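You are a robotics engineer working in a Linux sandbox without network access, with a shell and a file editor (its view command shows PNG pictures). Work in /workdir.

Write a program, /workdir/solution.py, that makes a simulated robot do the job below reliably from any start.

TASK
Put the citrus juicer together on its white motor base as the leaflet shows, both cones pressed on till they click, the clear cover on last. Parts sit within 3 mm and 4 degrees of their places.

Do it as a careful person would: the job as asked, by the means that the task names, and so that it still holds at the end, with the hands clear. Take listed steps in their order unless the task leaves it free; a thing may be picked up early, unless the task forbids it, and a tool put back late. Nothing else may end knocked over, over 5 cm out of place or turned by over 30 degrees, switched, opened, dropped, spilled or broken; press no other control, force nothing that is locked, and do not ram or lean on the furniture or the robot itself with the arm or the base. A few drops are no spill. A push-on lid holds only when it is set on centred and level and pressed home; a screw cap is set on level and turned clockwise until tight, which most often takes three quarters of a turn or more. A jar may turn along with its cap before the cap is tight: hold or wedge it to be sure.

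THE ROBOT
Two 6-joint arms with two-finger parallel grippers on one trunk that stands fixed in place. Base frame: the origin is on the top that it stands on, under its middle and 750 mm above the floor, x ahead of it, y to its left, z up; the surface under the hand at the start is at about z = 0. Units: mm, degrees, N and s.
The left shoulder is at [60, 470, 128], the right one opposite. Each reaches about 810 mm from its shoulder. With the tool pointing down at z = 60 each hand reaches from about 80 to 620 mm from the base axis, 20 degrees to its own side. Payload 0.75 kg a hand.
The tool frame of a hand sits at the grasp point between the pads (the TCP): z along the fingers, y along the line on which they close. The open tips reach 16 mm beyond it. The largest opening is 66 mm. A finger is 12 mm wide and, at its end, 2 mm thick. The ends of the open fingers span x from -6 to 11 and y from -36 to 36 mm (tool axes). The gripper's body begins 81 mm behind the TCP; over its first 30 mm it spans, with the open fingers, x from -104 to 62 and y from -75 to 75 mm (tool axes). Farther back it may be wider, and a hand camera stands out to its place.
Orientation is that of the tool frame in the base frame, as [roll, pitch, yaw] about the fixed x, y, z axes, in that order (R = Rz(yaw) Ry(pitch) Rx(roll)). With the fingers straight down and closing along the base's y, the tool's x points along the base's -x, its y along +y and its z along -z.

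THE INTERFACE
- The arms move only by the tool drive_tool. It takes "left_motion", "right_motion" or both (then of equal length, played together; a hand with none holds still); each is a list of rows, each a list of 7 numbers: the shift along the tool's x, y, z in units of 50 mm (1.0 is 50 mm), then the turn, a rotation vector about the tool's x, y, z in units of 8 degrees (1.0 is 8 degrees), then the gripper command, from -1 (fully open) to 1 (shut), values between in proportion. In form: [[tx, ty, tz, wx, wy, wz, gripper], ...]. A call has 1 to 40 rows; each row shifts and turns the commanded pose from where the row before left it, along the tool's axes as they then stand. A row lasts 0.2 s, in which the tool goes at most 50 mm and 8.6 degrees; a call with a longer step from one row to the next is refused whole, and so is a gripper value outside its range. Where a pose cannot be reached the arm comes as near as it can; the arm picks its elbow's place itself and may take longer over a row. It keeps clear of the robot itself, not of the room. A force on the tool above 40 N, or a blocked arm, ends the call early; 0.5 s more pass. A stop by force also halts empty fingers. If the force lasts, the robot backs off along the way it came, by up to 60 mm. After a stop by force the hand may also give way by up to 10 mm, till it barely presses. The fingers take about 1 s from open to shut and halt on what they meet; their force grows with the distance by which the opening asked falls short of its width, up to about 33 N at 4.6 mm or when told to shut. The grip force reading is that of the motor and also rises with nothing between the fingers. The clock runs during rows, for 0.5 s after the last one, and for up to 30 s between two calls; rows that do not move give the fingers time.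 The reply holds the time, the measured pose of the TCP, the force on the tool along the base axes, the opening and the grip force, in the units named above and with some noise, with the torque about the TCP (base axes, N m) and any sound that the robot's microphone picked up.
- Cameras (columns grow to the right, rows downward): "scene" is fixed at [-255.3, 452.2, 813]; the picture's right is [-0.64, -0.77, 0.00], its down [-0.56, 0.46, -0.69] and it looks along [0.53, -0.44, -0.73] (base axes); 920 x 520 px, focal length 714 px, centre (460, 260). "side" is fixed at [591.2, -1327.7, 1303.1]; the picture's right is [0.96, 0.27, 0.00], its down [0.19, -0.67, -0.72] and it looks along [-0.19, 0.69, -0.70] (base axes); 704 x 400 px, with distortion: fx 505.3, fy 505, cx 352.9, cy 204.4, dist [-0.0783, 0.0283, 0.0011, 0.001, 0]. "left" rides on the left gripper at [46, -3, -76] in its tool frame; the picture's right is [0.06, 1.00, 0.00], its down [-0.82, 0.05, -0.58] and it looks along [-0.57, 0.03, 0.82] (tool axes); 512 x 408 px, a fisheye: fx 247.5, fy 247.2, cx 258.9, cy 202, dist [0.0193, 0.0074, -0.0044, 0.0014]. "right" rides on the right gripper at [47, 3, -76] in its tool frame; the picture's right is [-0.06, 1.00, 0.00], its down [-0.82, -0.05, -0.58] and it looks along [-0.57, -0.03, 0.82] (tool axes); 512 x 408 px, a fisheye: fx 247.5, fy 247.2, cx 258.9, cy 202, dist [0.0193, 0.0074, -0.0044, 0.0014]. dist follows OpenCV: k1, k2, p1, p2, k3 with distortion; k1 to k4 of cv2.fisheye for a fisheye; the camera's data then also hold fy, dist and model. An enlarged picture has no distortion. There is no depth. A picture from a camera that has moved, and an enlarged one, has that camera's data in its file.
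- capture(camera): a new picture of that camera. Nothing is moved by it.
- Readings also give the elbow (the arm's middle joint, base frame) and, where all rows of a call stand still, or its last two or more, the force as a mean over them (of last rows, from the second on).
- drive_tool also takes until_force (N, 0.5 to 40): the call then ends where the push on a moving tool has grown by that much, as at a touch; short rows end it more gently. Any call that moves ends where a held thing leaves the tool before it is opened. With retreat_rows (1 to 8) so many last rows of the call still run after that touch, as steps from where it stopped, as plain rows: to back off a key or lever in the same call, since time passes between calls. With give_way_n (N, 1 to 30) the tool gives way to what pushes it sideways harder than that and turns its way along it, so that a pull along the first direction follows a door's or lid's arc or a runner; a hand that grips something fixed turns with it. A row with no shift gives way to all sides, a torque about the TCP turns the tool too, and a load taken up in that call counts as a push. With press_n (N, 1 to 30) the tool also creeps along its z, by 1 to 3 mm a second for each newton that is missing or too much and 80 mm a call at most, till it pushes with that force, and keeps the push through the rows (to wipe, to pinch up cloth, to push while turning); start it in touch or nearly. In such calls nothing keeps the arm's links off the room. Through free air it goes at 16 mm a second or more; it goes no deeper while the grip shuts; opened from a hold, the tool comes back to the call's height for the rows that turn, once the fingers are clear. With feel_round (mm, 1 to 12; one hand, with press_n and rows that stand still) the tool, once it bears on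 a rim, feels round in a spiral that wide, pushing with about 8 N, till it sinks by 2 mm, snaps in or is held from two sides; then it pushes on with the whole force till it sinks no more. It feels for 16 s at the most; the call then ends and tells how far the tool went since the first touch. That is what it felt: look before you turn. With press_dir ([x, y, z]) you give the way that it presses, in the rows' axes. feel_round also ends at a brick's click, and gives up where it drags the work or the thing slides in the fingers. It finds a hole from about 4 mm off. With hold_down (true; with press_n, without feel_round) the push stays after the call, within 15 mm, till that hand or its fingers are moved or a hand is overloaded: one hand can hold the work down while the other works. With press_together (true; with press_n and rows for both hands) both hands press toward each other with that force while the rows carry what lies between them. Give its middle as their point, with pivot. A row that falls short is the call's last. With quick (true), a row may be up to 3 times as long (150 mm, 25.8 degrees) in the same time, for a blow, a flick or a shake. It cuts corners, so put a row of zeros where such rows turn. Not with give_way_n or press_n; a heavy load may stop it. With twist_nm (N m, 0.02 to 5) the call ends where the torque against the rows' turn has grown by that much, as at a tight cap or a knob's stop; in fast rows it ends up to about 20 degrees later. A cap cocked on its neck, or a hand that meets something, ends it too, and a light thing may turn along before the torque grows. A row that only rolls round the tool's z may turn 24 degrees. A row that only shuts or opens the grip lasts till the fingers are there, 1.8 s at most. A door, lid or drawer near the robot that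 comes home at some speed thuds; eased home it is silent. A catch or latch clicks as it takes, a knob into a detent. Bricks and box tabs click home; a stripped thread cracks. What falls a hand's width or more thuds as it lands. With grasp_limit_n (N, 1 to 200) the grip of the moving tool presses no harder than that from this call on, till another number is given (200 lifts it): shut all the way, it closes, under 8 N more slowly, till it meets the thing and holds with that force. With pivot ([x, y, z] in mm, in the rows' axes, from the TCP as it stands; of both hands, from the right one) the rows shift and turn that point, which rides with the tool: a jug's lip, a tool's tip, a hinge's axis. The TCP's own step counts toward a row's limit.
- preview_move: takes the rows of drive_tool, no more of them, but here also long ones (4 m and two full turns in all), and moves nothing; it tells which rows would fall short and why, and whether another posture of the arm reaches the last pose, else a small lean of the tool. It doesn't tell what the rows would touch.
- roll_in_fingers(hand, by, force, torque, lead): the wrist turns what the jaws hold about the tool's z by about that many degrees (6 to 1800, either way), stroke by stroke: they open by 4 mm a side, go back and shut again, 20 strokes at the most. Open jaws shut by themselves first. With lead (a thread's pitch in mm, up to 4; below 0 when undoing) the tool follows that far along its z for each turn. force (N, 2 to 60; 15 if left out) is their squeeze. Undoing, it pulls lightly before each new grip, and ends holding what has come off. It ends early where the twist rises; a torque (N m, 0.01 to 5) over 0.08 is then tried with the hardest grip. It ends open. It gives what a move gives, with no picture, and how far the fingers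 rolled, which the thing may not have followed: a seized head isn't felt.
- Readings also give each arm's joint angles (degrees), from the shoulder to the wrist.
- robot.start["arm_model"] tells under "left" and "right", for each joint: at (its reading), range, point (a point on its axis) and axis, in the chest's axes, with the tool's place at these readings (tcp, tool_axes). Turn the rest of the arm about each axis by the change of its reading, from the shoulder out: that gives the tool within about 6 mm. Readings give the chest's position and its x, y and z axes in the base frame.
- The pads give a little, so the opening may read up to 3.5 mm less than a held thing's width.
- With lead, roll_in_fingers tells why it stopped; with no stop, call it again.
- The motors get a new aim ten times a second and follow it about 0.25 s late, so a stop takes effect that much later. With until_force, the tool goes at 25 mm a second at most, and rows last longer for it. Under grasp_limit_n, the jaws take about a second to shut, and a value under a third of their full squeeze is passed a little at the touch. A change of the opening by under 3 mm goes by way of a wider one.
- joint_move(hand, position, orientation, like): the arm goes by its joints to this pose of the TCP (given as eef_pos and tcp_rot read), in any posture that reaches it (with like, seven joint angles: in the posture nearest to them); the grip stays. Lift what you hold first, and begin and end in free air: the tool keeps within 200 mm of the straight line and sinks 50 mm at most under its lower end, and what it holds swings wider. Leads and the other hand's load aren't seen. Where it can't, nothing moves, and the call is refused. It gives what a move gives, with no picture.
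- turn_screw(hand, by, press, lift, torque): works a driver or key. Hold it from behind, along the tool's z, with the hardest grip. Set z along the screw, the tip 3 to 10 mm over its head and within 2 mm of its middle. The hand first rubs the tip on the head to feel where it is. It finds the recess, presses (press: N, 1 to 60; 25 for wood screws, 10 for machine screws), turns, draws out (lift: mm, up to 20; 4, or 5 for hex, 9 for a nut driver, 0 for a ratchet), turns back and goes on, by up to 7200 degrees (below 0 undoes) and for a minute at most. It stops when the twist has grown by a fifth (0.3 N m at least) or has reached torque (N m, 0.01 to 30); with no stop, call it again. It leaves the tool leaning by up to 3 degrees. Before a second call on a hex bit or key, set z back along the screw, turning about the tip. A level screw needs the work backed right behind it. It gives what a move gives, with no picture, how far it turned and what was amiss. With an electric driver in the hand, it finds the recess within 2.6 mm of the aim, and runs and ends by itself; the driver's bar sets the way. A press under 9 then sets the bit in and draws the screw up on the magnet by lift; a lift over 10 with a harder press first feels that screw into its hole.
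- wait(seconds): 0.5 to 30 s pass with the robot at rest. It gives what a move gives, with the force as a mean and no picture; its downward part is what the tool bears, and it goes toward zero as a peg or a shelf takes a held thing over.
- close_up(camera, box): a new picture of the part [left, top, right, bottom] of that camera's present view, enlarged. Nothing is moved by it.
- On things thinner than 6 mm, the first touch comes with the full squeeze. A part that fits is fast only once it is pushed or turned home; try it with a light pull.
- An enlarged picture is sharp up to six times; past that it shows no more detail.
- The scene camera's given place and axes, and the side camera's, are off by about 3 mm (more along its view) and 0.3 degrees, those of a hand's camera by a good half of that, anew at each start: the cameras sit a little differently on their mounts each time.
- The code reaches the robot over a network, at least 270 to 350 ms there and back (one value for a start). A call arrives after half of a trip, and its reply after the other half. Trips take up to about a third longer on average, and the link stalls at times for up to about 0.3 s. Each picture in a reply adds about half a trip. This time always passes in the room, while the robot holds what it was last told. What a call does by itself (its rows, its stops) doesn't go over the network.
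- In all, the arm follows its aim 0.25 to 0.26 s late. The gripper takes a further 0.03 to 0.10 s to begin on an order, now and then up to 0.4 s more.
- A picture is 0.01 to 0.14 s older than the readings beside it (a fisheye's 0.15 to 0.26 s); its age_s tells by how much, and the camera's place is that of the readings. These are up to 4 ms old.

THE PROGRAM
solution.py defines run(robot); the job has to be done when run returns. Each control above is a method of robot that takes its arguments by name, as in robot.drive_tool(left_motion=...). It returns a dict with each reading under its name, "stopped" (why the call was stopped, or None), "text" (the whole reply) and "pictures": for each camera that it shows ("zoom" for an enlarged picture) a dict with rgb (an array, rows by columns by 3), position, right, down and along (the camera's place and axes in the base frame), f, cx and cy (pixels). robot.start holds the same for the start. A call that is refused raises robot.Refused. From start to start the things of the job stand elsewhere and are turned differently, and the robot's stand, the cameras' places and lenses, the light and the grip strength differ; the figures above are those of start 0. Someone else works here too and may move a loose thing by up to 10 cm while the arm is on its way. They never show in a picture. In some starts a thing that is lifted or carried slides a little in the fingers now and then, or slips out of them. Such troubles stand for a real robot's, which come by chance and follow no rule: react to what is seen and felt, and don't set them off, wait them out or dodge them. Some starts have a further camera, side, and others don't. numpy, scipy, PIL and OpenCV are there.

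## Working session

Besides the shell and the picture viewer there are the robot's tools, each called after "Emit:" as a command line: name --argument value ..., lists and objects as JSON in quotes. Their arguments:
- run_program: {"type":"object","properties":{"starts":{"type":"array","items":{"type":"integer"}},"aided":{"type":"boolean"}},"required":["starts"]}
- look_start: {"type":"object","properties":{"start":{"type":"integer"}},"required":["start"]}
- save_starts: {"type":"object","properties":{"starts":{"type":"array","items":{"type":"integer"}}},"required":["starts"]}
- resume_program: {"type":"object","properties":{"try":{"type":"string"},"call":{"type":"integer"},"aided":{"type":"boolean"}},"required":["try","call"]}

Start 0 reads:
clock: 0.0
left_eef_pos: [309.4, 172.9, 231.8]
left_tcp_rot: [179.4, -0.5, -180.0]
left_contact_force: [0.1, -1.0, -0.3]
left_wrist_torque: [0.0, -0.02, -0.01]
left_opening: 65.8
left_gripper_force: 0.1
left_joint angles: [50.0, 6.1, 0.0, 81.7, 0.0, 93.0, 49.9]
left_elbow: [118.0, 401.5, 420.5]
right_eef_pos: [337.2, -107.4, 231.0]
right_tcp_rot: [-179.5, -0.4, -179.9]
right_contact_force: [0.4, 0.8, -0.4]
right_wrist_torque: [0.0, -0.01, -0.01]
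right_opening: 65.8
right_gripper_force: 0.2
right_joint angles: [52.6, 20.7, 0.0, 61.1, 0.0, 98.9, 52.5]
right_elbow: [158.5, -342.3, 387.6]
chest position: [0.0, 0.0, 127.9]
chest axes: [[1.0, 0.0004, 0.0], [-0.0004, 1.0, 0.0], [0.0, 0.0, 1.0]]
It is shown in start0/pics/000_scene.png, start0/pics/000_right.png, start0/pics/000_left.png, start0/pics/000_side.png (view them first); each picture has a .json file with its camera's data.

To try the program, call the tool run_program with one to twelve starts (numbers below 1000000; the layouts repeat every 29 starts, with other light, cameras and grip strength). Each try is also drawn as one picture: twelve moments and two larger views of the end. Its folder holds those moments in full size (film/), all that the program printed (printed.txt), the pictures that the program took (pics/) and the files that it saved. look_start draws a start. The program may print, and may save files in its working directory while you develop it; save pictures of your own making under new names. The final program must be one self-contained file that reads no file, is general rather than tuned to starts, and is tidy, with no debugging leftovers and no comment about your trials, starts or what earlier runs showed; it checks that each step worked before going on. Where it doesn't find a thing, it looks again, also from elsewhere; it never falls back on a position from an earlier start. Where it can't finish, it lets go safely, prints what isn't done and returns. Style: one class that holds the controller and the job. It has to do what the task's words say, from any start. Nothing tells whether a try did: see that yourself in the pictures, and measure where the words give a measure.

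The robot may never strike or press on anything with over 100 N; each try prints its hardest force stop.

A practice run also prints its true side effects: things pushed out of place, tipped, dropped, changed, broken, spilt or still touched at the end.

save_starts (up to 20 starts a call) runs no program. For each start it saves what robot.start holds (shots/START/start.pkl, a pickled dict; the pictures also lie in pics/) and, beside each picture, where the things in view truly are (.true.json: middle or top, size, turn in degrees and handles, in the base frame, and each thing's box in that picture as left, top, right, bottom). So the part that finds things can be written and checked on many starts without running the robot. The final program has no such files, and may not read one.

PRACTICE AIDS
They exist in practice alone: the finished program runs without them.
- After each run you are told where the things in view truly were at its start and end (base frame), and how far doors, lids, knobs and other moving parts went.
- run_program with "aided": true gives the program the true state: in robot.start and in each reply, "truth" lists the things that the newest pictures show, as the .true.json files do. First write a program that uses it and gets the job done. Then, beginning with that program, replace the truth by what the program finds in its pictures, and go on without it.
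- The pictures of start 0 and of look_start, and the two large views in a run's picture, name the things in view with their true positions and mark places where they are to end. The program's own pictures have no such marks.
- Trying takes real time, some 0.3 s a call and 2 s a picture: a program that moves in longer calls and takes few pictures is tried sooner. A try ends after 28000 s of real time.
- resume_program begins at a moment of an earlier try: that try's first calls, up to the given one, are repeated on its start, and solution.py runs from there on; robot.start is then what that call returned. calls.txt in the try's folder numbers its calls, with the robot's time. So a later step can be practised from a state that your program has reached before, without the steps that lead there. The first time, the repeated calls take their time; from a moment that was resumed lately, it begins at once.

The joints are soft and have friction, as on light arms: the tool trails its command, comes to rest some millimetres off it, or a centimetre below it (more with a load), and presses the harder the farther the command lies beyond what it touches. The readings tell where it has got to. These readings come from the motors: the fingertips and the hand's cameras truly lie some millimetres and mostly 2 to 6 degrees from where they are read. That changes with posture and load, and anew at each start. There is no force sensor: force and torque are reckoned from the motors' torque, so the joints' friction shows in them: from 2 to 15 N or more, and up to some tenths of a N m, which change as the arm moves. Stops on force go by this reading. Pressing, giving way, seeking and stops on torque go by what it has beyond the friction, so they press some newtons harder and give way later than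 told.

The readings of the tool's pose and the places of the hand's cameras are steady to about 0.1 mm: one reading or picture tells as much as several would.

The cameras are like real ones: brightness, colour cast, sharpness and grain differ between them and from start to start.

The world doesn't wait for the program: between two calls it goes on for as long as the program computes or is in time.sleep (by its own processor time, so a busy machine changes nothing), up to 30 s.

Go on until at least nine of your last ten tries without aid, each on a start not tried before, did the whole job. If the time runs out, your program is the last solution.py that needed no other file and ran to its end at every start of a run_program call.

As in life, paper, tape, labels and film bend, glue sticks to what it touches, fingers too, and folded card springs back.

```bash
cd /workdir; ls -laR . | head -60; nproc; free -g; python3 -V; pip list 2>/dev/null | head -80
```

```text
.:
total 16
drwxr-xr-x  4 agent agent 4096 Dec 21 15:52 .
drwxr-xr-x 22 root  root  4096 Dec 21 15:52 ..
drwxr-xr-x  2 agent agent 4096 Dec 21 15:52 pics
drwxr-xr-x  3 agent agent 4096 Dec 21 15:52 start0

./pics:
total 8
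drwxr-xr-x 2 agent agent 4096 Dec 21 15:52 .
drwxr-xr-x 4 agent agent 4096 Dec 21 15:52 ..

./start0:
total 12
drwxr-xr-x 3 agent agent 4096 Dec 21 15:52 .
drwxr-xr-x 4 agent agent 4096 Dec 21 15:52 ..
drwxr-xr-x 2 agent agent 4096 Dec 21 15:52 pics

./start0/pics:
total 1616
drwxr-xr-x 2 agent agent   4096 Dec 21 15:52 .
drwxr-xr-x 3 agent agent   4096 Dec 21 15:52 ..
-rw-r--r-- 1 agent agent    271 Jan  1  1970 000_left.json
-rw-r--r-- 1 agent agent 264079 Jan  1  1970 000_left.png
-rw-r--r-- 1 agent agent    274 Jan  1  1970 000_right.json
-rw-r--r-- 1 agent agent 267388 Jan  1  1970 000_right.png
-rw-r--r-- 1 agent agent    190 Jan  1  1970 000_scene.json
-rw-r--r-- 1 agent agent 694410 Jan  1  1970 000_scene.png
-rw-r--r-- 1 agent agent    270 Jan  1  1970 000_side.json
-rw-r--r-- 1 agent agent 393631 Jan  1  1970 000_side.png
2
               total        used        free      shared  buff/cache   available
Mem:               3           0           3           0           0           3
Swap:              0           0           0
Python 3.13.15
```

View /workdir/start0/pics/000_scene.png

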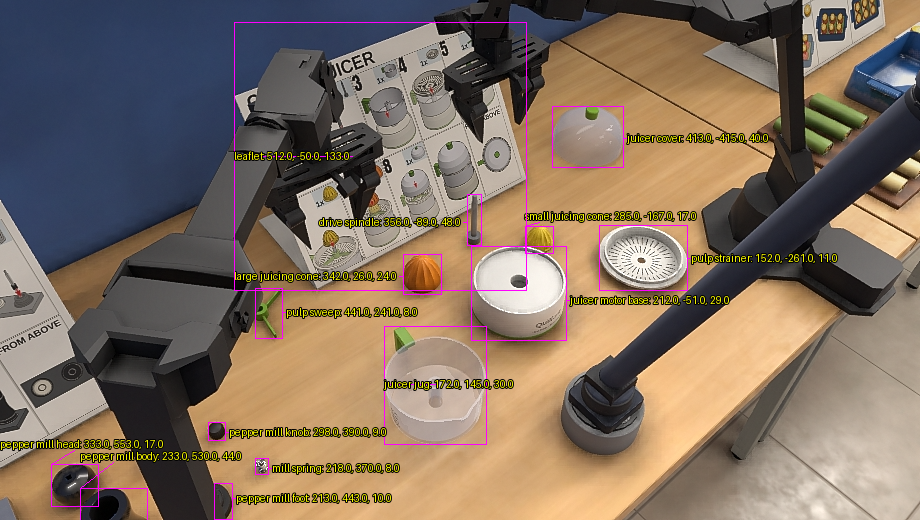

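View /workdir/start0/pics/000_right.png

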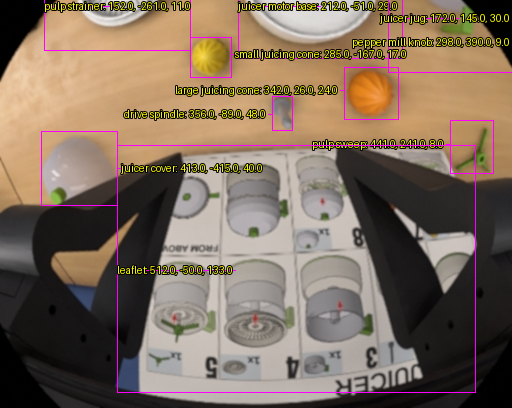

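View /workdir/start0/pics/000_left.png

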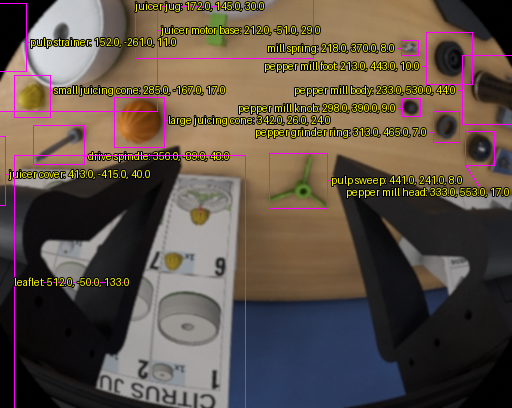

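View /workdir/start0/pics/000_side.png

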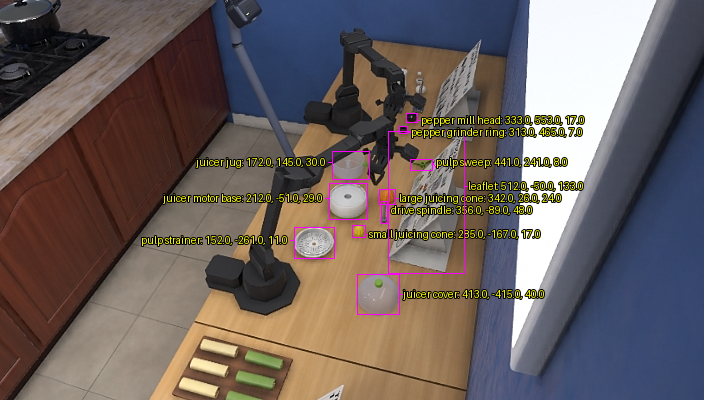

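Emit:
save_starts --starts '[0,1,2,3,4,5,6,7,8,9,10,11,12,13,14,15,16,17,18,19]'

```text
shots/0: start.pkl, pics/000_scene.true.json, pics/000_right.true.json, pics/000_left.true.json, pics/000_side.true.json
shots/1: start.pkl, pics/000_scene.true.json, pics/000_right.true.json, pics/000_left.true.json, pics/000_side.true.json
shots/2: start.pkl, pics/000_scene.true.json, pics/000_right.true.json, pics/000_left.true.json, pics/000_side.true.json
shots/3: start.pkl, pics/000_scene.true.json, pics/000_right.true.json, pics/000_left.true.json, pics/000_side.true.json
shots/4: start.pkl, pics/000_scene.true.json, pics/000_right.true.json, pics/000_left.true.json, pics/000_side.true.json
shots/5: start.pkl, pics/000_scene.true.json, pics/000_right.true.json, pics/000_left.true.json, pics/000_side.true.json
shots/6: start.pkl, pics/000_scene.true.json, pics/000_right.true.json, pics/000_left.true.json, pics/000_side.true.json
shots/7: start.pkl, pics/000_scene.true.json, pics/000_right.true.json, pics/000_left.true.json, pics/000_side.true.json
shots/8: start.pkl, pics/000_scene.true.json, pics/000_right.true.json, pics/000_left.true.json, pics/000_side.true.json
shots/9: start.pkl, pics/000_scene.true.json, pics/000_right.true.json, pics/000_left.true.json, pics/000_side.true.json
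shots/10: start.pkl, pics/000_scene.true.json, pics/000_right.true.json, pics/000_left.true.json, pics/000_side.true.json
shots/11: start.pkl, pics/000_scene.true.json, pics/000_right.true.json, pics/000_left.true.json, pics/000_side.true.json
shots/12: start.pkl, pics/000_scene.true.json, pics/000_right.true.json, pics/000_left.true.json, pics/000_side.true.json
shots/13: start.pkl, pics/000_scene.true.json, pics/000_right.true.json, pics/000_left.true.json, pics/000_side.true.json
shots/14: start.pkl, pics/000_scene.true.json, pics/000_right.true.json, pics/000_left.true.json, pics/000_side.true.json
shots/15: start.pkl, pics/000_scene.true.json, pics/000_right.true.json, pics/000_left.true.json, pics/000_side.true.json
shots/16: start.pkl, pics/000_scene.true.json, pics/000_right.true.json, pics/000_left.true.json, pics/000_side.true.json
shots/17: start.pkl, pics/000_scene.true.json, pics/000_right.true.json, pics/000_left.true.json, pics/000_side.true.json
shots/18: start.pkl, pics/000_scene.true.json, pics/000_right.true.json, pics/000_left.true.json, pics/000_side.true.json
shots/19: start.pkl, pics/000_scene.true.json, pics/000_right.true.json, pics/000_left.true.json, pics/000_side.true.json
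```

```bash
cd /workdir; cat start0/pics/*.json; python3 -c "
import numpy, scipy, cv2, PIL; print(numpy.__version__, scipy.__version__, cv2.__version__, PIL.__version__)"; python3 -c "import matplotlib" ; python3 -c "import sklearn"; python3 -c "import torch"; which gcc g++; df -h /workdir
```

```text
{"position": [263.5, 170.0, 307.6], "right": [-0.0613, 0.9981, 0.0109], "down": [0.8212, 0.0442, 0.5689], "along": [0.5673, 0.0439, -0.8223], "f": 247.5, "cx": 258.9, "cy": 202.0, "fy": 247.2, "dist": [0.0193, 0.0074, -0.0044, 0.0014], "model": "fisheye", "age_s": 0.248}{"position": [290.3, -103.6, 306.1], "right": [0.0563, 0.9984, -0.0103], "down": [0.8205, -0.0404, 0.5702], "along": [0.5689, -0.0406, -0.8214], "f": 247.5, "cx": 258.9, "cy": 202.0, "fy": 247.2, "dist": [0.0193, 0.0074, -0.0044, 0.0014], "model": "fisheye", "age_s": 0.191}{"position": [-255.3, 452.2, 813.0], "right": [-0.638, -0.77, 0.0], "down": [-0.56, 0.464, -0.6864], "along": [0.5286, -0.438, -0.7272], "f": 714.3, "cx": 460.0, "cy": 260.0, "age_s": 0.035}{"position": [591.2, -1327.7, 1303.1], "right": [0.9629, 0.27, 0.0], "down": [0.188, -0.6706, -0.7176], "along": [-0.1937, 0.6909, -0.6965], "f": 505.3, "cx": 352.9, "cy": 204.4, "fy": 505.0, "dist": [-0.0783, 0.0283, 0.0011, 0.001, 0], "model": "radial", "age_s": 0.05}2.3.5 1.16.1 4.12.0 12.3.0
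Filesystem      Size  Used Avail Use% Mounted on
/dev/vda        252G  1.5G   80G   2% /Traceback (most recent call last):
  File "<string>", line 1, in <module>
    import matplotlib
ModuleNotFoundError: No module named 'matplotlib'
Traceback (most recent call last):
  File "<string>", line 1, in <module>
    import sklearn
ModuleNotFoundError: No module named 'sklearn'
Traceback (most recent call last):
  File "<string>", line 1, in <module>
    import torch
ModuleNotFoundError: No module named 'torch'
which: no gcc in (/usr/local/sbin:/usr/local/bin:/usr/sbin:/usr/bin:/sbin:/bin)
which: no g++ in (/usr/local/sbin:/usr/local/bin:/usr/sbin:/usr/bin:/sbin:/bin)
```

Emit:
save_starts --starts '[20,21,22,23,24,25,26,27,28]'

```text
shots/20: start.pkl, pics/000_scene.true.json, pics/000_right.true.json, pics/000_left.true.json, pics/000_side.true.json
shots/21: start.pkl, pics/000_scene.true.json, pics/000_right.true.json, pics/000_left.true.json, pics/000_side.true.json
shots/22: start.pkl, pics/000_scene.true.json, pics/000_right.true.json, pics/000_left.true.json, pics/000_side.true.json
shots/23: start.pkl, pics/000_scene.true.json, pics/000_right.true.json, pics/000_left.true.json, pics/000_side.true.json
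shots/24: start.pkl, pics/000_scene.true.json, pics/000_right.true.json, pics/000_left.true.json, pics/000_side.true.json
shots/25: start.pkl, pics/000_scene.true.json, pics/000_right.true.json, pics/000_left.true.json, pics/000_side.true.json
shots/26: start.pkl, pics/000_scene.true.json, pics/000_right.true.json, pics/000_left.true.json, pics/000_side.true.json
shots/27: start.pkl, pics/000_scene.true.json, pics/000_right.true.json, pics/000_left.true.json, pics/000_side.true.json
shots/28: start.pkl, pics/000_scene.true.json, pics/000_right.true.json, pics/000_left.true.json, pics/000_side.true.json
```

```bash
cd /workdir; cat shots/0/pics/000_scene.true.json; echo; ls shots/0/pics; python3 -c "
import pickle
s=pickle.load(open('shots/0/start.pkl','rb'))
for k,v in s.items():
    if k=='pictures':
        for c,p in v.items(): print(c,{a:(b if a!='rgb' else b.shape) for a,b in p.items()})
    else: print(k,':',v)
"
```

```text
{"time_s": 0.0, "things": [{"name": "juicer motor base", "centre": [212.0, -51.0, 29.0], "size": [136.0, 136.0, 58.0], "yaw": -91.0, "tilt": 0, "foot_top_z": [0.0, 58.0], "box": [471, 246, 566, 340]}, {"name": "drive spindle", "centre": [356.0, -89.0, 48.0], "size": [23.0, 23.0, 97.0], "yaw": 125.0, "tilt": 0, "foot_top_z": [0.0, 97.0], "box": [467, 194, 481, 245]}, {"name": "juicer jug", "centre": [172.0, 145.0, 30.0], "size": [161.0, 129.0, 60.0], "yaw": 172.0, "tilt": 0, "foot_top_z": [0.0, 60.0], "box": [384, 326, 486, 444]}, {"name": "pulp strainer", "centre": [152.0, -261.0, 11.0], "size": [135.0, 135.0, 22.0], "yaw": 89.0, "tilt": 0, "foot_top_z": [0.0, 22.0], "box": [599, 225, 687, 290]}, {"name": "pulp sweep", "centre": [441.0, 241.0, 8.0], "size": [78.0, 90.0, 15.0], "yaw": -65.0, "tilt": 0, "foot_top_z": [0.0, 15.0], "box": [255, 288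, 282, 338]}, {"name": "juicer cover", "centre": [413.0, -415.0, 40.0], "size": [130.0, 130.0, 80.0], "yaw": 104.0, "tilt": 0, "foot_top_z": [0.0, 80.0], "box": [552, 106, 623, 167]}, {"name": "small juicing cone", "centre": [285.0, -167.0, 17.0], "size": [46.0, 44.0, 34.0], "yaw": -94.0, "tilt": 0, "foot_top_z": [0.0, 34.0], "box": [525, 226, 553, 253]}, {"name": "large juicing cone", "centre": [342.0, 26.0, 24.0], "size": [58.0, 58.0, 48.0], "yaw": 93.0, "tilt": 0, "foot_top_z": [0.0, 48.0], "box": [403, 254, 441, 294]}, {"name": "leaflet", "centre": [512.0, -50.0, 133.0], "size": [420.0, 193.0, 265.0], "yaw": -92.0, "tilt": 0, "foot_top_z": [0.0, 265.0], "box": [234, 22, 526, 290]}, {"name": "pepper mill knob", "centre": [298.0, 390.0, 9.0], "size": [20.0, 20.0, 17.0], "yaw": 90.0, "tilt": 0, "foot_top_z": [0.0, 17.0], "box": [208, 422, 225, 440]}, {"name": "mill spring", "centre": [218.0, 370.0, 8.0], "size": [13.0, 13.0, 16.0], "yaw": 90.0, "tilt": 0, "foot_top_z": [0.0, 16.0], "box": [255, 458, 268, 474]}, {"name": "pepper mill foot", "centre": [213.0, 443.0, 10.0], "size": [52.0, 52.0, 19.0], "yaw": 90.0, "tilt": 0, "foot_top_z": [0.0, 19.0], "box": [214, 483, 232, 519]}, {"name": "pepper grinder ring", "centre": [313.0, 465.0, 7.0], "size": [37.0, 37.0, 14.0], "yaw": 90.0, "tilt": 0, "foot_top_z": [0.0, 14.0]}, {"name": "pepper mill body", "centre": [233.0, 530.0, 44.0], "size": [52.0, 52.0, 88.0], "yaw": 90.0, "tilt": 0, "foot_top_z": [0.0, 88.0], "box": [80, 488, 147, 520]}, {"name": "pepper mill head", "centre": [333.0, 553.0, 17.0], "size": [48.0, 48.0, 34.0], "yaw": -90.0, "tilt": 0, "foot_top_z": [0.0, 34.0], "box": [51, 464, 98, 506]}]}
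000_left.json
000_left.png
000_left.true.json
000_right.json
000_right.png
000_right.true.json
000_scene.json
000_scene.png
000_scene.true.json
000_side.json
000_side.png
000_side.true.json
stopped : None
text : clock: 0.0
left_eef_pos: [309.4, 172.9, 231.8]
left_tcp_rot: [179.4, -0.5, -180.0]
left_contact_force: [0.1, -1.0, -0.3]
left_wrist_torque: [0.0, -0.02, -0.01]
left_opening: 65.8
left_gripper_force: 0.1
left_joint angles: [50.0, 6.1, 0.0, 81.7, 0.0, 93.0, 49.9]
left_elbow: [118.0, 401.5, 420.5]
right_eef_pos: [337.2, -107.4, 231.0]
right_tcp_rot: [-179.5, -0.4, -179.9]
right_contact_force: [0.4, 0.8, -0.4]
right_wrist_torque: [0.0, -0.01, -0.01]
right_opening: 65.8
right_gripper_force: 0.2
right_joint angles: [52.6, 20.7, 0.0, 61.1, 0.0, 98.9, 52.5]
right_elbow: [158.5, -342.3, 387.6]
chest position: [0.0, 0.0, 127.9]
chest axes: [[1.0, 0.0004, 0.0], [-0.0004, 1.0, 0.0], [0.0, 0.0, 1.0]]
clock : 0.0
left_eef_pos : [309.4, 172.9, 231.8]
left_tcp_rot : [179.4, -0.5, -180.0]
left_contact_force : [0.1, -1.0, -0.3]
left_wrist_torque : [0.0, -0.02, -0.01]
left_opening : 65.8
left_gripper_force : 0.1
left_joint angles : [50.0, 6.1, 0.0, 81.7, 0.0, 93.0, 49.9]
left_elbow : [118.0, 401.5, 420.5]
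right_eef_pos : [337.2, -107.4, 231.0]
right_tcp_rot : [-179.5, -0.4, -179.9]
right_contact_force : [0.4, 0.8, -0.4]
right_wrist_torque : [0.0, -0.01, -0.01]
right_opening : 65.8
right_gripper_force : 0.2
right_joint angles : [52.6, 20.7, 0.0, 61.1, 0.0, 98.9, 52.5]
right_elbow : [158.5, -342.3, 387.6]
chest position : [0.0, 0.0, 127.9]
chest axes : [[1.0, 0.0004, 0.0], [-0.0004, 1.0, 0.0], [0.0, 0.0, 1.0]]
scene {'position': array([-255.3,  452.2,  813. ]), 'right': array([-0.638, -0.77 ,  0.   ]), 'down': array([-0.56  ,  0.464 , -0.6864]), 'along': array([ 0.5286, -0.438 , -0.7272]), 'f': 714.3, 'cx': 460.0, 'cy': 260.0, 'age_s': 0.035, 'rgb': (520, 920, 3)}
right {'position': array([ 290.3, -103.6,  306.1]), 'right': array([ 0.0563,  0.9984, -0.0103]), 'down': array([ 0.8205, -0.0404,  0.5702]), 'along': array([ 0.5689, -0.0406, -0.8214]), 'f': 247.5, 'cx': 258.9, 'cy': 202.0, 'fy': 247.2, 'dist': array([ 0.0193,  0.0074, -0.0044,  0.0014]), 'model': 'fisheye', 'age_s': 0.191, 'rgb': (408, 512, 3)}
left {'position': array([263.5, 170. , 307.6]), 'right': array([-0.0613,  0.9981,  0.0109]), 'down': array([0.8212, 0.0442, 0.5689]), 'along': array([ 0.5673,  0.0439, -0.8223]), 'f': 247.5, 'cx': 258.9, 'cy': 202.0, 'fy': 247.2, 'dist': array([ 0.0193,  0.0074, -0.0044,  0.0014]), 'model': 'fisheye', 'age_s': 0.248, 'rgb': (408, 512, 3)}
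side {'position': array([  591.2, -1327.7,  1303.1]), 'right': array([0.9629, 0.27  , 0.    ]), 'down': array([ 0.188 , -0.6706, -0.7176]), 'along': array([-0.1937,  0.6909, -0.6965]), 'f': 505.3, 'cx': 352.9, 'cy': 204.4, 'fy': 505.0, 'dist': array([-0.0783,  0.0283,  0.0011,  0.001 ,  0.    ]), 'model': 'radial', 'age_s': 0.05, 'rgb': (400, 704, 3)}
arm_model : {'left': {'at': [50.01, 6.08, 0.0, 81.73, -0.01, 92.98, 49.92], 'range': [[-175.0, 175.0], [-104.0, 70.0], [0.0, 0.0], [2.0, 178.0], [-175.0, 175.0], [-105.0, 126.0], [-175.0, 175.0]], 'point': [[60.0, 470.0, -48.0], [60.0, 470.0, 0.0], [60.0, 470.0, 0.0], [118.5, 400.3, 292.0], [246.9, 247.2, 299.7], [311.2, 170.6, 303.5], [310.3, 171.7, 198.8]], 'axis': [[0.0, 0.0, -1.0], [0.7661, 0.6427, 0.0], [0.0, 0.0, 0.0], [0.7661, 0.6427, 0.0], [-0.6422, 0.7656, -0.0382], [0.7661, 0.6427, 0.0002], [0.0087, -0.0107, 0.9999]], 'slides': [False, False, False, False, False, False, False], 'tcp': [309.5, 172.7, 103.8], 'tool_axes': [[-1.0, 0.0006, 0.0079], [0.0007, 0.9999, 0.0107], [-0.0079, 0.0107, -0.9999]]}, 'right': {'at': [52.61, 20.67, 0.0, 61.09, 0.0, 98.9, 52.49], 'range': [[-175.0, 175.0], [-104.0, 70.0], [0.0, 0.0], [2.0, 178.0], [-175.0, 175.0], [-105.0, 126.0], [-175.0, 175.0]], 'point': [[60.0, -470.0, -48.0], [60.0, -470.0, 0.0], [60.0, -470.0, 0.0], [158.1, -341.6, 259.7], [278.3, -184.4, 288.4], [338.4, -105.7, 302.8], [337.7, -106.7, 198.0]], 'axis': [[0.0, 0.0, 1.0], [-0.7945, 0.6072, 0.0], [0.0, 0.0, 0.0], [-0.7945, 0.6072, 0.0], [0.601, 0.7863, 0.1434], [-0.7945, 0.6073, 0.0], [-0.0069, -0.0091, -0.9999]], 'slides': [False, False, False, False, False, False, False], 'tcp': [337.1, -107.5, 103.0], 'tool_axes': [[-1.0, -0.0012, 0.0061], [-0.0013, 1.0, -0.009], [-0.0061, -0.0091, -0.9999]]}}
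```

```bash
cd /workdir; python3 -c "
import json,pickle
import numpy as np
names=['juicer motor base','drive spindle','juicer jug','pulp strainer','pulp sweep','small juicing cone','large juicing cone','juicer cover','leaflet']
for i in range(29):
    T={}
    import glob
    for f in glob.glob(f'shots/{i}/pics/*.true.json'):
        for t in json.load(open(f))['things']: T[t['name']]=t
    s=pickle.load(open(f'shots/{i}/start.pkl','rb'))
    print(i, list(s['pictures'].keys()), s['pictures']['scene']['position'], s['pictures']['scene']['f'], s['left_eef_pos'], s['right_eef_pos'], s['arm_model']['left']['point'][1], s['arm_model']['right']['point'][1], s['chest position'])
    print('   ',' | '.join(f\"{n.split()[-1] if 'cone' not in n else n.split()[0]} {T[n]['centre'][0]:.0f},{T[n]['centre'][1]:.0f} y{T[n]['yaw']:.0f}\" if n in T else n+' ?' for n in names))
    print('   ',[tuple(int(x) for x in T[n]['size']) for n in names if n in T])
    print('   ',[n for n in T if n not in names])
"
python3 -c "
from PIL import Image
for k in range(0,29,6):
    W=Image.new('RGB',(1840,1560))
    for j,i in enumerate(range(k,min(k+6,29))):
        W.paste(Image.open(f'/workdir/shots/{i}/pics/000_scene.png'),((j%2)*920,(j//2)*520))
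    W.save(f'/workdir/pics/scenes_{k}.png')
"
```

```text
0 ['scene', 'right', 'left', 'side'] [-255.3  452.2  813. ] 714.3 [309.4, 172.9, 231.8] [337.2, -107.4, 231.0] [60.0, 470.0, 0.0] [60.0, -470.0, 0.0] [0.0, 0.0, 127.9]
    base 212,-51 y-91 | spindle 356,-89 y125 | jug 172,145 y172 | strainer 152,-261 y89 | sweep 441,241 y-65 | small 285,-167 y-94 | large 342,26 y93 | cover 413,-415 y104 | leaflet 512,-50 y-92
    [(136, 136, 58), (23, 23, 97), (161, 129, 60), (135, 135, 22), (78, 90, 15), (46, 44, 34), (58, 58, 48), (130, 130, 80), (420, 193, 265)]
    ['pepper mill knob', 'mill spring', 'pepper mill foot', 'pepper grinder ring', 'pepper mill body', 'pepper mill head']
1 ['scene', 'right', 'left', 'side'] [  392.7 -1315.   1231.7] 714.3 [342.3, 241.3, 271.9] [288.9, -26.2, 229.8] [60.0, 470.0, 0.0] [60.0, -470.0, 0.0] [0.0, 0.0, 128.1]
    base 203,18 y-89 | spindle 340,-72 y58 | jug 223,202 y-177 | strainer 80,-179 y-18 | sweep 385,269 y-107 | small 320,-217 y-63 | large 506,241 y-161 | cover 311,-363 y-24 | leaflet 538,-86 y-86
    [(136, 136, 58), (23, 23, 97), (161, 129, 60), (135, 135, 22), (78, 90, 15), (46, 44, 34), (58, 58, 48), (130, 130, 80), (420, 193, 265)]
    ['pepper mill knob', 'mill spring', 'pepper grinder ring', 'pepper mill foot', 'pepper mill body']
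2 ['scene', 'right', 'left', 'side'] [  288.9 -1155.8   866.7] 714.3 [329.4, 130.6, 232.4] [340.6, -96.8, 231.8] [60.0, 470.0, 0.0] [60.0, -470.0, 0.0] [0.0, -0.1, 128.1]
    base 204,-54 y173 | spindle 327,-154 y83 | jug 220,125 y-175 | strainer 165,-251 y90 | sweep 269,274 y52 | small 289,-230 y42 | large 355,67 y92 | cover 346,-428 y177 | leaflet 550,37 y-105
    [(136, 136, 58), (23, 23, 97), (161, 129, 60), (135, 135, 22), (78, 90, 15), (46, 44, 34), (58, 58, 48), (130, 130, 80), (420, 193, 265)]
    ['pepper mill knob', 'mill spring', 'pepper mill foot', 'pepper grinder ring']
3 ['scene', 'right', 'left', 'side'] [ -659.7 -1310.9  1136.9] 714.3 [365.0, 205.2, 231.9] [345.9, -75.2, 230.3] [60.0, 470.0, 0.0] [60.0, -470.0, 0.0] [0.1, -0.1, 128.1]
    base 225,-37 y-87 | spindle 357,2 y71 | jug 170,129 y-176 | strainer 203,-246 y-37 | sweep 140,310 y26 | small 353,-177 y71 | large 368,100 y-33 | cover 396,-478 y-177 | leaflet 552,49 y-93
    [(136, 136, 58), (23, 23, 97), (161, 129, 60), (135, 135, 22), (78, 90, 15), (46, 44, 34), (58, 58, 48), (130, 130, 80), (420, 193, 265)]
    ['pepper mill knob', 'mill spring', 'pepper grinder ring', 'pepper mill foot', 'pepper mill body', 'pepper mill head']
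4 ['scene', 'right', 'left', 'side'] [-127.2  430.2  886.8] 637.1 [377.2, 299.3, 233.3] [349.5, -58.6, 231.8] [60.0, 470.0, 0.0] [60.0, -470.0, 0.0] [0.1, 0.1, 128.1]
    base 173,21 y16 | spindle 296,6 y106 | jug 146,225 y-12 | strainer 219,-167 y89 | sweep 338,289 y50 | small 352,-140 y-10 | large 316,84 y38 | cover 233,-363 y-133 | leaflet 541,-20 y-95
    [(136, 136, 58), (23, 23, 97), (161, 129, 60), (135, 135, 22), (78, 90, 15), (46, 44, 34), (58, 58, 48), (130, 130, 80), (420, 193, 265)]
    ['pepper mill knob', 'mill spring', 'pepper grinder ring', 'pepper mill foot', 'pepper mill body', 'pepper mill head', 'pepper grinder shaft']
5 ['scene', 'right', 'left', 'side'] [-399.4 -670.8  648.6] 714.3 [346.1, 234.9, 232.6] [343.5, -88.2, 230.8] [60.0, 470.0, 0.0] [60.0, -470.0, 0.0] [-0.1, -0.2, 127.8]
    base 199,-58 y-88 | spindle 305,-62 y78 | jug 240,108 y175 | strainer 232,-216 y88 | sweep 146,277 y106 | small 367,-64 y-71 | large 366,21 y76 | cover 335,-416 y110 | leaflet 553,10 y-101
    [(136, 136, 58), (23, 23, 97), (161, 129, 60), (135, 135, 22), (78, 90, 15), (46, 44, 34), (58, 58, 48), (130, 130, 80), (420, 193, 265)]
    ['pepper mill knob', 'mill spring', 'pepper grinder ring', 'pepper mill foot', 'pepper mill body', 'pepper mill head']
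6 ['scene', 'right', 'left', 'side'] [-111.3  639.  1171.2] 714.3 [314.8, 164.0, 280.8] [333.5, -120.1, 231.4] [60.0, 470.0, 0.0] [60.0, -470.0, 0.0] [-0.1, -0.0, 128.0]
    base 238,-56 y-90 | spindle 384,10 y115 | jug 178,142 y-67 | strainer 173,-237 y114 | sweep 331,268 y-173 | small 366,-180 y8 | large 333,135 y103 | cover 309,-437 y19 | leaflet 563,-33 y-100
    [(136, 136, 58), (23, 23, 97), (161, 129, 60), (135, 135, 22), (78, 90, 15), (46, 44, 34), (58, 58, 48), (130, 130, 80), (420, 193, 265)]
    ['pepper mill knob', 'mill spring', 'pepper mill foot', 'pepper grinder ring', 'pepper mill body']
7 ['scene', 'right', 'left', 'side'] [-160.7  367.2  944.7] 665.9 [323.8, 145.1, 232.1] [343.7, -86.5, 230.9] [60.0, 470.0, 0.0] [60.0, -470.0, 0.0] [-0.2, -0.1, 127.8]
    base 215,-59 y-93 | spindle 373,-123 y85 | jug 232,117 y163 | strainer 104,-301 y138 | sweep 245,284 y-19 | small 332,-211 y37 | large 356,28 y89 | cover 437,-402 y-147 | leaflet 532,-21 y-85
    [(136, 136, 58), (23, 23, 97), (161, 129, 60), (135, 135, 22), (78, 90, 15), (46, 44, 34), (58, 58, 48), (130, 130, 80), (420, 193, 265)]
    ['pepper mill knob', 'mill spring', 'pepper mill foot', 'pepper grinder ring', 'pepper mill body']
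8 ['scene', 'right', 'left', 'side'] [-516.  1050.3 1167.7] 714.3 [360.7, 211.7, 231.8] [348.9, -61.6, 230.0] [60.0, 470.0, 0.0] [60.0, -470.0, 0.0] [0.0, 0.0, 127.9]
    base 291,18 y-91 | spindle 369,-81 y95 | jug 276,185 y-180 | strainer 251,-152 y-105 | sweep 376,340 y-176 | small 502,-170 y171 | large 430,107 y113 | cover 238,-348 y31 | leaflet 588,99 y-88
    [(136, 136, 58), (23, 23, 97), (161, 129, 60), (135, 135, 22), (78, 90, 15), (46, 44, 34), (58, 58, 48), (130, 130, 80), (420, 193, 265)]
    ['pepper mill knob', 'mill spring', 'pepper mill foot', 'pepper grinder ring', 'pepper mill body', 'pepper mill head']
9 ['scene', 'right', 'left', 'side'] [ 482.5 -693.4  822.3] 497.6 [308.5, 174.9, 257.4] [351.5, -43.4, 231.1] [60.0, 470.0, 0.0] [60.0, -470.0, 0.0] [-0.1, -0.0, 128.0]
    base 206,-41 y179 | spindle 322,-40 y63 | jug 233,169 y161 | strainer 198,-205 y101 | sweep 400,192 y82 | small 376,-3 y-85 | large 373,-136 y-2 | cover 246,-434 y-125 | leaflet 547,-102 y-97
    [(136, 136, 58), (23, 23, 97), (161, 129, 60), (135, 135, 22), (78, 90, 15), (46, 44, 34), (58, 58, 48), (130, 130, 80), (420, 193, 265)]
    ['mill spring', 'pepper mill knob', 'pepper mill foot', 'pepper grinder ring', 'pepper mill body']
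10 ['scene', 'right', 'left', 'side'] [586.4 558.9 923.1] 714.3 [329.4, 258.3, 264.9] [350.2, -53.1, 230.1] [60.0, 470.0, 0.0] [60.0, -470.0, 0.0] [-0.1, 0.1, 128.2]
    base 280,4 y-86 | spindle 382,-52 y82 | jug 274,175 y178 | strainer 284,-194 y2 | sweep 209,345 y-180 | small 399,-130 y-88 | large 416,81 y76 | cover 523,-283 y-52 | leaflet 594,60 y-98
    [(136, 136, 58), (23, 23, 97), (161, 129, 60), (135, 135, 22), (78, 90, 15), (46, 44, 34), (58, 58, 48), (130, 130, 80), (420, 193, 265)]
    ['mill spring', 'pepper mill knob', 'pepper mill foot', 'pepper grinder ring', 'pepper mill body', 'pepper mill head']
11 ['scene', 'right', 'left', 'side'] [-645.7  745.5  866.7] 714.3 [296.8, 194.4, 291.3] [289.5, -20.1, 257.7] [60.0, 470.0, 0.0] [60.0, -470.0, 0.0] [-0.1, 0.1, 128.1]
    base 260,5 y-92 | spindle 432,41 y108 | jug 133,202 y-86 | strainer 222,-218 y44 | sweep 524,349 y108 | small 393,-149 y-151 | large 333,185 y84 | cover 464,-405 y118 | leaflet 583,-65 y-89
    [(136, 136, 58), (23, 23, 97), (161, 129, 60), (135, 135, 22), (78, 90, 15), (46, 44, 34), (58, 58, 48), (130, 130, 80), (420, 193, 265)]
    ['mill spring', 'pepper mill knob', 'pepper mill foot', 'pepper grinder ring']
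12 ['scene', 'right', 'left', 'side'] [-327.   539.6  646.1] 714.3 [323.0, 145.8, 233.0] [331.3, -126.2, 232.5] [60.0, 470.0, 0.0] [60.0, -470.0, 0.0] [-0.0, 0.2, 127.9]
    base 204,-60 y-175 | spindle 326,-53 y105 | jug 304,139 y-172 | strainer 183,-222 y95 | sweep 295,286 y174 | small 364,-168 y5 | large 365,16 y103 | cover 295,-457 y128 | leaflet 528,-158 y-91
    [(136, 136, 58), (23, 23, 97), (161, 129, 60), (135, 135, 22), (78, 90, 15), (46, 44, 34), (58, 58, 48), (130, 130, 80), (420, 193, 265)]
    ['pepper mill knob', 'mill spring', 'pepper mill foot', 'pepper grinder ring', 'pepper mill body']
13 ['scene', 'right', 'left', 'side'] [593.1 962.7 841.1] 714.3 [267.4, 113.2, 288.9] [323.7, -143.6, 281.1] [60.0, 470.0, 0.0] [60.0, -470.0, 0.0] [-0.1, 0.2, 128.2]
    base 217,-45 y-96 | spindle 334,-34 y59 | jug 229,166 y87 | strainer 155,-240 y-53 | sweep 543,243 y-36 | small 356,-220 y-119 | large 358,49 y63 | cover 283,-436 y10 | leaflet 545,-111 y-96
    [(136, 136, 58), (23, 23, 97), (161, 129, 60), (135, 135, 22), (78, 90, 15), (46, 44, 34), (58, 58, 48), (130, 130, 80), (420, 193, 265)]
    ['mill spring', 'pepper mill knob', 'pepper mill foot']
14 ['scene', 'right', 'left', 'side'] [-435.5 -916.3 1452.4] 714.3 [338.8, 246.1, 257.2] [281.5, -70.7, 281.6] [60.0, 470.0, 0.0] [60.0, -470.0, 0.0] [-0.2, 0.1, 127.8]
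    base 186,-2 y-85 | spindle 314,-36 y58 | jug 255,170 y-174 | strainer 158,-185 y97 | sweep 395,334 y-99 | small 401,-286 y-94 | large 425,75 y89 | cover 246,-372 y73 | leaflet 591,25 y-94
    [(136, 136, 58), (23, 23, 97), (161, 129, 60), (135, 135, 22), (78, 90, 15), (46, 44, 34), (58, 58, 48), (130, 130, 80), (420, 193, 265)]
    ['mill spring', 'pepper mill knob', 'pepper mill foot', 'pepper grinder ring', 'pepper mill body', 'pepper mill head']
15 ['scene', 'right', 'left', 'side'] [-234.9 -599.6  841.3] 714.3 [331.5, 125.2, 231.9] [305.1, -179.9, 258.4] [60.0, 470.0, 0.0] [60.0, -470.0, 0.0] [0.0, 0.0, 128.0]
    base 262,-67 y-83 | spindle 421,-35 y54 | jug 256,94 y177 | strainer 199,-244 y163 | sweep 408,264 y-87 | small 270,-402 y122 | large 411,46 y107 | cover 510,-430 y-133 | leaflet 585,-63 y-93
    [(136, 136, 58), (23, 23, 97), (161, 129, 60), (135, 135, 22), (78, 90, 15), (46, 44, 34), (58, 58, 48), (130, 130, 80), (420, 193, 265)]
    ['mill spring', 'pepper mill knob', 'pepper mill foot', 'pepper grinder ring']
16 ['scene', 'right', 'left', 'side'] [-174.4  363.   917.4] 714.3 [373.3, 274.1, 233.6] [283.4, -61.8, 267.7] [60.0, 470.0, 0.0] [60.0, -470.0, 0.0] [0.0, -0.0, 127.9]
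    base 258,-36 y6 | spindle 373,15 y77 | jug 233,153 y-149 | strainer 145,-214 y69 | sweep 342,326 y-90 | small 326,-200 y-91 | large 499,300 y92 | cover 398,-412 y171 | leaflet 580,-16 y-89
    [(136, 136, 58), (23, 23, 97), (161, 129, 60), (135, 135, 22), (78, 90, 15), (46, 44, 34), (58, 58, 48), (130, 130, 80), (420, 193, 265)]
    ['pepper mill knob', 'mill spring', 'pepper grinder ring', 'pepper mill foot', 'pepper mill body', 'pepper mill head']
17 ['scene', 'right', 'left', 'side'] [ 350.  -851.4  679.8] 543.0 [291.9, 200.6, 285.0] [349.3, -59.8, 230.5] [60.0, 470.0, 0.0] [60.0, -470.0, 0.0] [0.2, -0.1, 128.1]
    base 243,-45 y-90 | spindle 358,-28 y88 | jug 269,149 y-172 | strainer 220,-211 y94 | sweep 187,305 y88 | small 347,-157 y83 | large 366,31 y93 | cover 332,-391 y141 | leaflet 540,-38 y-98
    [(136, 136, 58), (23, 23, 97), (161, 129, 60), (135, 135, 22), (78, 90, 15), (46, 44, 34), (58, 58, 48), (130, 130, 80), (420, 193, 265)]
    ['mill spring', 'pepper mill knob', 'pepper mill foot', 'pepper grinder ring', 'pepper mill body', 'pepper mill head']
18 ['scene', 'right', 'left', 'side'] [ 51.9 508.7 882.2] 647.7 [341.5, 242.4, 233.4] [350.6, -53.1, 231.5] [60.0, 470.0, 0.0] [60.0, -470.0, 0.0] [0.2, 0.0, 127.9]
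    base 241,-1 y-3 | spindle 354,-28 y88 | jug 270,165 y-179 | strainer 223,-197 y100 | sweep 320,328 y94 | small 371,-127 y68 | large 406,108 y90 | cover 266,-393 y52 | leaflet 580,20 y-99
    [(136, 136, 58), (23, 23, 97), (161, 129, 60), (135, 135, 22), (78, 90, 15), (46, 44, 34), (58, 58, 48), (130, 130, 80), (420, 193, 265)]
    ['mill spring', 'pepper mill knob', 'pepper mill foot', 'pepper grinder ring', 'pepper mill body', 'pepper mill head']
19 ['scene', 'right', 'left', 'side'] [  416.4 -1551.7  1121.4] 714.3 [343.0, 239.2, 232.5] [338.2, -106.3, 254.9] [60.0, 470.0, 0.0] [60.0, -470.0, 0.0] [0.1, -0.1, 127.9]
    base 213,-64 y-95 | spindle 390,-40 y84 | jug 218,174 y172 | strainer 205,-236 y90 | sweep 443,319 y-173 | small 346,-157 y50 | large 383,71 y102 | cover 327,-482 y127 | leaflet 557,-29 y-89
    [(136, 136, 58), (23, 23, 97), (161, 129, 60), (135, 135, 22), (78, 90, 15), (46, 44, 34), (58, 58, 48), (130, 130, 80), (420, 193, 265)]
    ['pepper mill knob', 'mill spring', 'pepper grinder ring', 'pepper mill foot', 'pepper mill body', 'pepper mill head', 'pepper grinder shaft']
20 ['scene', 'right', 'left', 'side'] [-388.7  475.6  701.7] 714.3 [314.0, 164.3, 231.7] [281.4, -70.9, 277.1] [60.0, 470.0, 0.0] [60.0, -470.0, 0.0] [-0.0, -0.1, 127.8]
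    base 224,-54 y-90 | spindle 348,-42 y79 | jug 328,134 y169 | strainer 254,-238 y91 | sweep 329,308 y65 | small 389,-166 y169 | large 367,20 y89 | cover 374,-442 y156 | leaflet 548,-62 y-86
    [(136, 136, 58), (23, 23, 97), (161, 129, 60), (135, 135, 22), (78, 90, 15), (46, 44, 34), (58, 58, 48), (130, 130, 80), (420, 193, 265)]
    ['pepper mill knob', 'mill spring', 'pepper mill foot', 'pepper grinder ring', 'pepper mill body', 'pepper mill head']
21 ['scene', 'right', 'left', 'side'] [ 62.3 513.7 929.4] 650.4 [314.9, 162.1, 232.2] [344.3, -83.9, 230.8] [60.0, 470.0, 0.0] [60.0, -470.0, 0.0] [-0.1, -0.1, 127.9]
    base 237,-53 y-91 | spindle 297,-163 y73 | jug 211,157 y166 | strainer 181,-246 y96 | sweep 373,330 y92 | small 367,-142 y111 | large 355,19 y79 | cover 378,-407 y179 | leaflet 547,-45 y-80
    [(136, 136, 58), (23, 23, 97), (161, 129, 60), (135, 135, 22), (78, 90, 15), (46, 44, 34), (58, 58, 48), (130, 130, 80), (420, 193, 265)]
    ['mill spring', 'pepper mill knob', 'pepper mill foot', 'pepper grinder ring', 'pepper mill body', 'pepper mill head']
22 ['scene', 'right', 'left', 'side'] [-353.6  446.5  733.3] 714.3 [333.5, 120.4, 232.6] [327.3, -135.5, 254.9] [60.0, 470.0, 0.0] [60.0, -470.0, 0.0] [-0.1, 0.2, 127.9]
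    base 189,-104 y3 | spindle 327,-128 y118 | jug 166,129 y163 | strainer 124,-275 y84 | sweep 399,266 y-62 | small 359,-278 y-148 | large 388,31 y71 | cover 267,-456 y27 | leaflet 550,-73 y-90
    [(136, 136, 58), (23, 23, 97), (161, 129, 60), (135, 135, 22), (78, 90, 15), (46, 44, 34), (58, 58, 48), (130, 130, 80), (420, 193, 265)]
    ['pepper mill knob', 'mill spring', 'pepper mill foot', 'pepper grinder ring']
23 ['scene', 'right', 'left', 'side'] [-174.9  413.7  890. ] 714.3 [330.9, 256.6, 233.8] [349.3, -62.7, 231.4] [60.0, 470.0, 0.0] [60.0, -470.0, 0.0] [-0.1, -0.1, 128.2]
    base 167,-41 y83 | spindle 307,-153 y108 | jug 198,149 y170 | strainer 173,-220 y98 | sweep 411,273 y4 | small 387,-112 y-41 | large 360,44 y86 | cover 278,-401 y-123 | leaflet 540,-9 y-90
    [(136, 136, 58), (23, 23, 97), (161, 129, 60), (135, 135, 22), (78, 90, 15), (46, 44, 34), (58, 58, 48), (130, 130, 80), (420, 193, 265)]
    ['pepper mill knob', 'mill spring', 'pepper grinder ring', 'pepper mill foot', 'pepper mill body', 'pepper mill head', 'pepper grinder shaft']
24 ['scene', 'right', 'left', 'side'] [-185.5  560.7 1232.3] 714.3 [318.9, 154.7, 232.0] [331.7, -123.9, 231.3] [60.0, 470.0, 0.0] [60.0, -470.0, 0.0] [0.0, -0.1, 128.1]
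    base 273,-4 y-91 | spindle 386,-18 y118 | jug 284,183 y169 | strainer 241,-193 y73 | sweep 490,338 y54 | small 380,-281 y144 | large 400,88 y90 | cover 243,-381 y149 | leaflet 583,27 y-98
    [(136, 136, 58), (23, 23, 97), (161, 129, 60), (135, 135, 22), (78, 90, 15), (46, 44, 34), (58, 58, 48), (130, 130, 80), (420, 193, 265)]
    ['mill spring', 'pepper mill knob', 'pepper mill foot', 'pepper grinder ring']
25 ['scene', 'right', 'left', 'side'] [-405.7  981.2 1351.5] 714.3 [373.7, 258.3, 232.8] [396.2, -470.3, 229.9] [60.0, 470.0, 0.0] [60.0, -470.0, 0.0] [0.0, -0.1, 128.1]
    base 252,-12 y-96 | spindle 382,-77 y69 | jug 278,163 y-166 | strainer 251,-219 y-103 | sweep 296,333 y-94 | small 376,-280 y-71 | large 411,88 y103 | cover 230,-419 y159 | leaflet ?
    [(136, 136, 58), (23, 23, 97), (161, 129, 60), (135, 135, 22), (78, 90, 15), (46, 44, 34), (58, 58, 48), (130, 130, 80)]
    ['pepper mill knob', 'mill spring', 'pepper grinder ring', 'pepper mill foot', 'spinach cannelloni', 'pepper mill body', 'pepper mill head']
26 ['scene', 'right', 'left', 'side'] [-251.5  417.1  791. ] 714.3 [311.5, 169.8, 233.0] [328.4, -133.7, 231.7] [60.0, 470.0, 0.0] [60.0, -470.0, 0.0] [0.0, 0.0, 128.0]
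    base 206,-37 y-85 | spindle 310,-132 y112 | jug 298,126 y175 | strainer 174,-229 y86 | sweep 338,268 y96 | small 304,-232 y92 | large 333,20 y98 | cover 250,-418 y-170 | leaflet 511,-85 y-94
    [(136, 136, 58), (23, 23, 97), (161, 129, 60), (135, 135, 22), (78, 90, 15), (46, 44, 34), (58, 58, 48), (130, 130, 80), (420, 193, 265)]
    ['mill spring', 'pepper mill knob', 'pepper mill foot', 'pepper grinder ring', 'pepper mill body', 'pepper mill head']
27 ['scene', 'right', 'left', 'side'] [-243.5 -695.9  809.8] 629.4 [318.3, 381.2, 287.1] [395.4, -470.5, 204.6] [60.0, 470.0, 0.0] [60.0, -470.0, 0.0] [0.0, 0.1, 128.1]
    base 247,71 y-90 | spindle 359,78 y82 | jug 56,192 y29 | strainer 134,-102 y92 | sweep 446,385 y-2 | small 373,-29 y66 | large 277,-158 y143 | cover 137,-302 y-6 | leaflet ?
    [(136, 136, 58), (23, 23, 97), (161, 129, 60), (135, 135, 22), (78, 90, 15), (46, 44, 34), (58, 58, 48), (130, 130, 80)]
    ['pepper mill knob', 'mill spring', 'spinach cannelloni', 'pepper grinder ring', 'pepper mill foot', 'pepper mill body', 'pepper mill head']
28 ['scene', 'right', 'left', 'side'] [  250.  -1220.7   886.3] 714.3 [339.5, 102.3, 231.4] [320.9, -149.4, 261.0] [60.0, 470.0, 0.0] [60.0, -470.0, 0.0] [0.0, 0.1, 128.0]
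    base 222,-77 y-79 | spindle 385,0 y83 | jug 151,147 y-145 | strainer 51,-150 y-176 | sweep 464,236 y-75 | small 321,-316 y166 | large 362,-120 y-150 | cover 310,-454 y61 | leaflet 556,-126 y-96
    [(136, 136, 58), (23, 23, 97), (161, 129, 60), (135, 135, 22), (78, 90, 15), (46, 44, 34), (58, 58, 48), (130, 130, 80), (420, 193, 265)]
    ['pepper mill knob', 'mill spring', 'pepper grinder ring', 'pepper mill foot']
```

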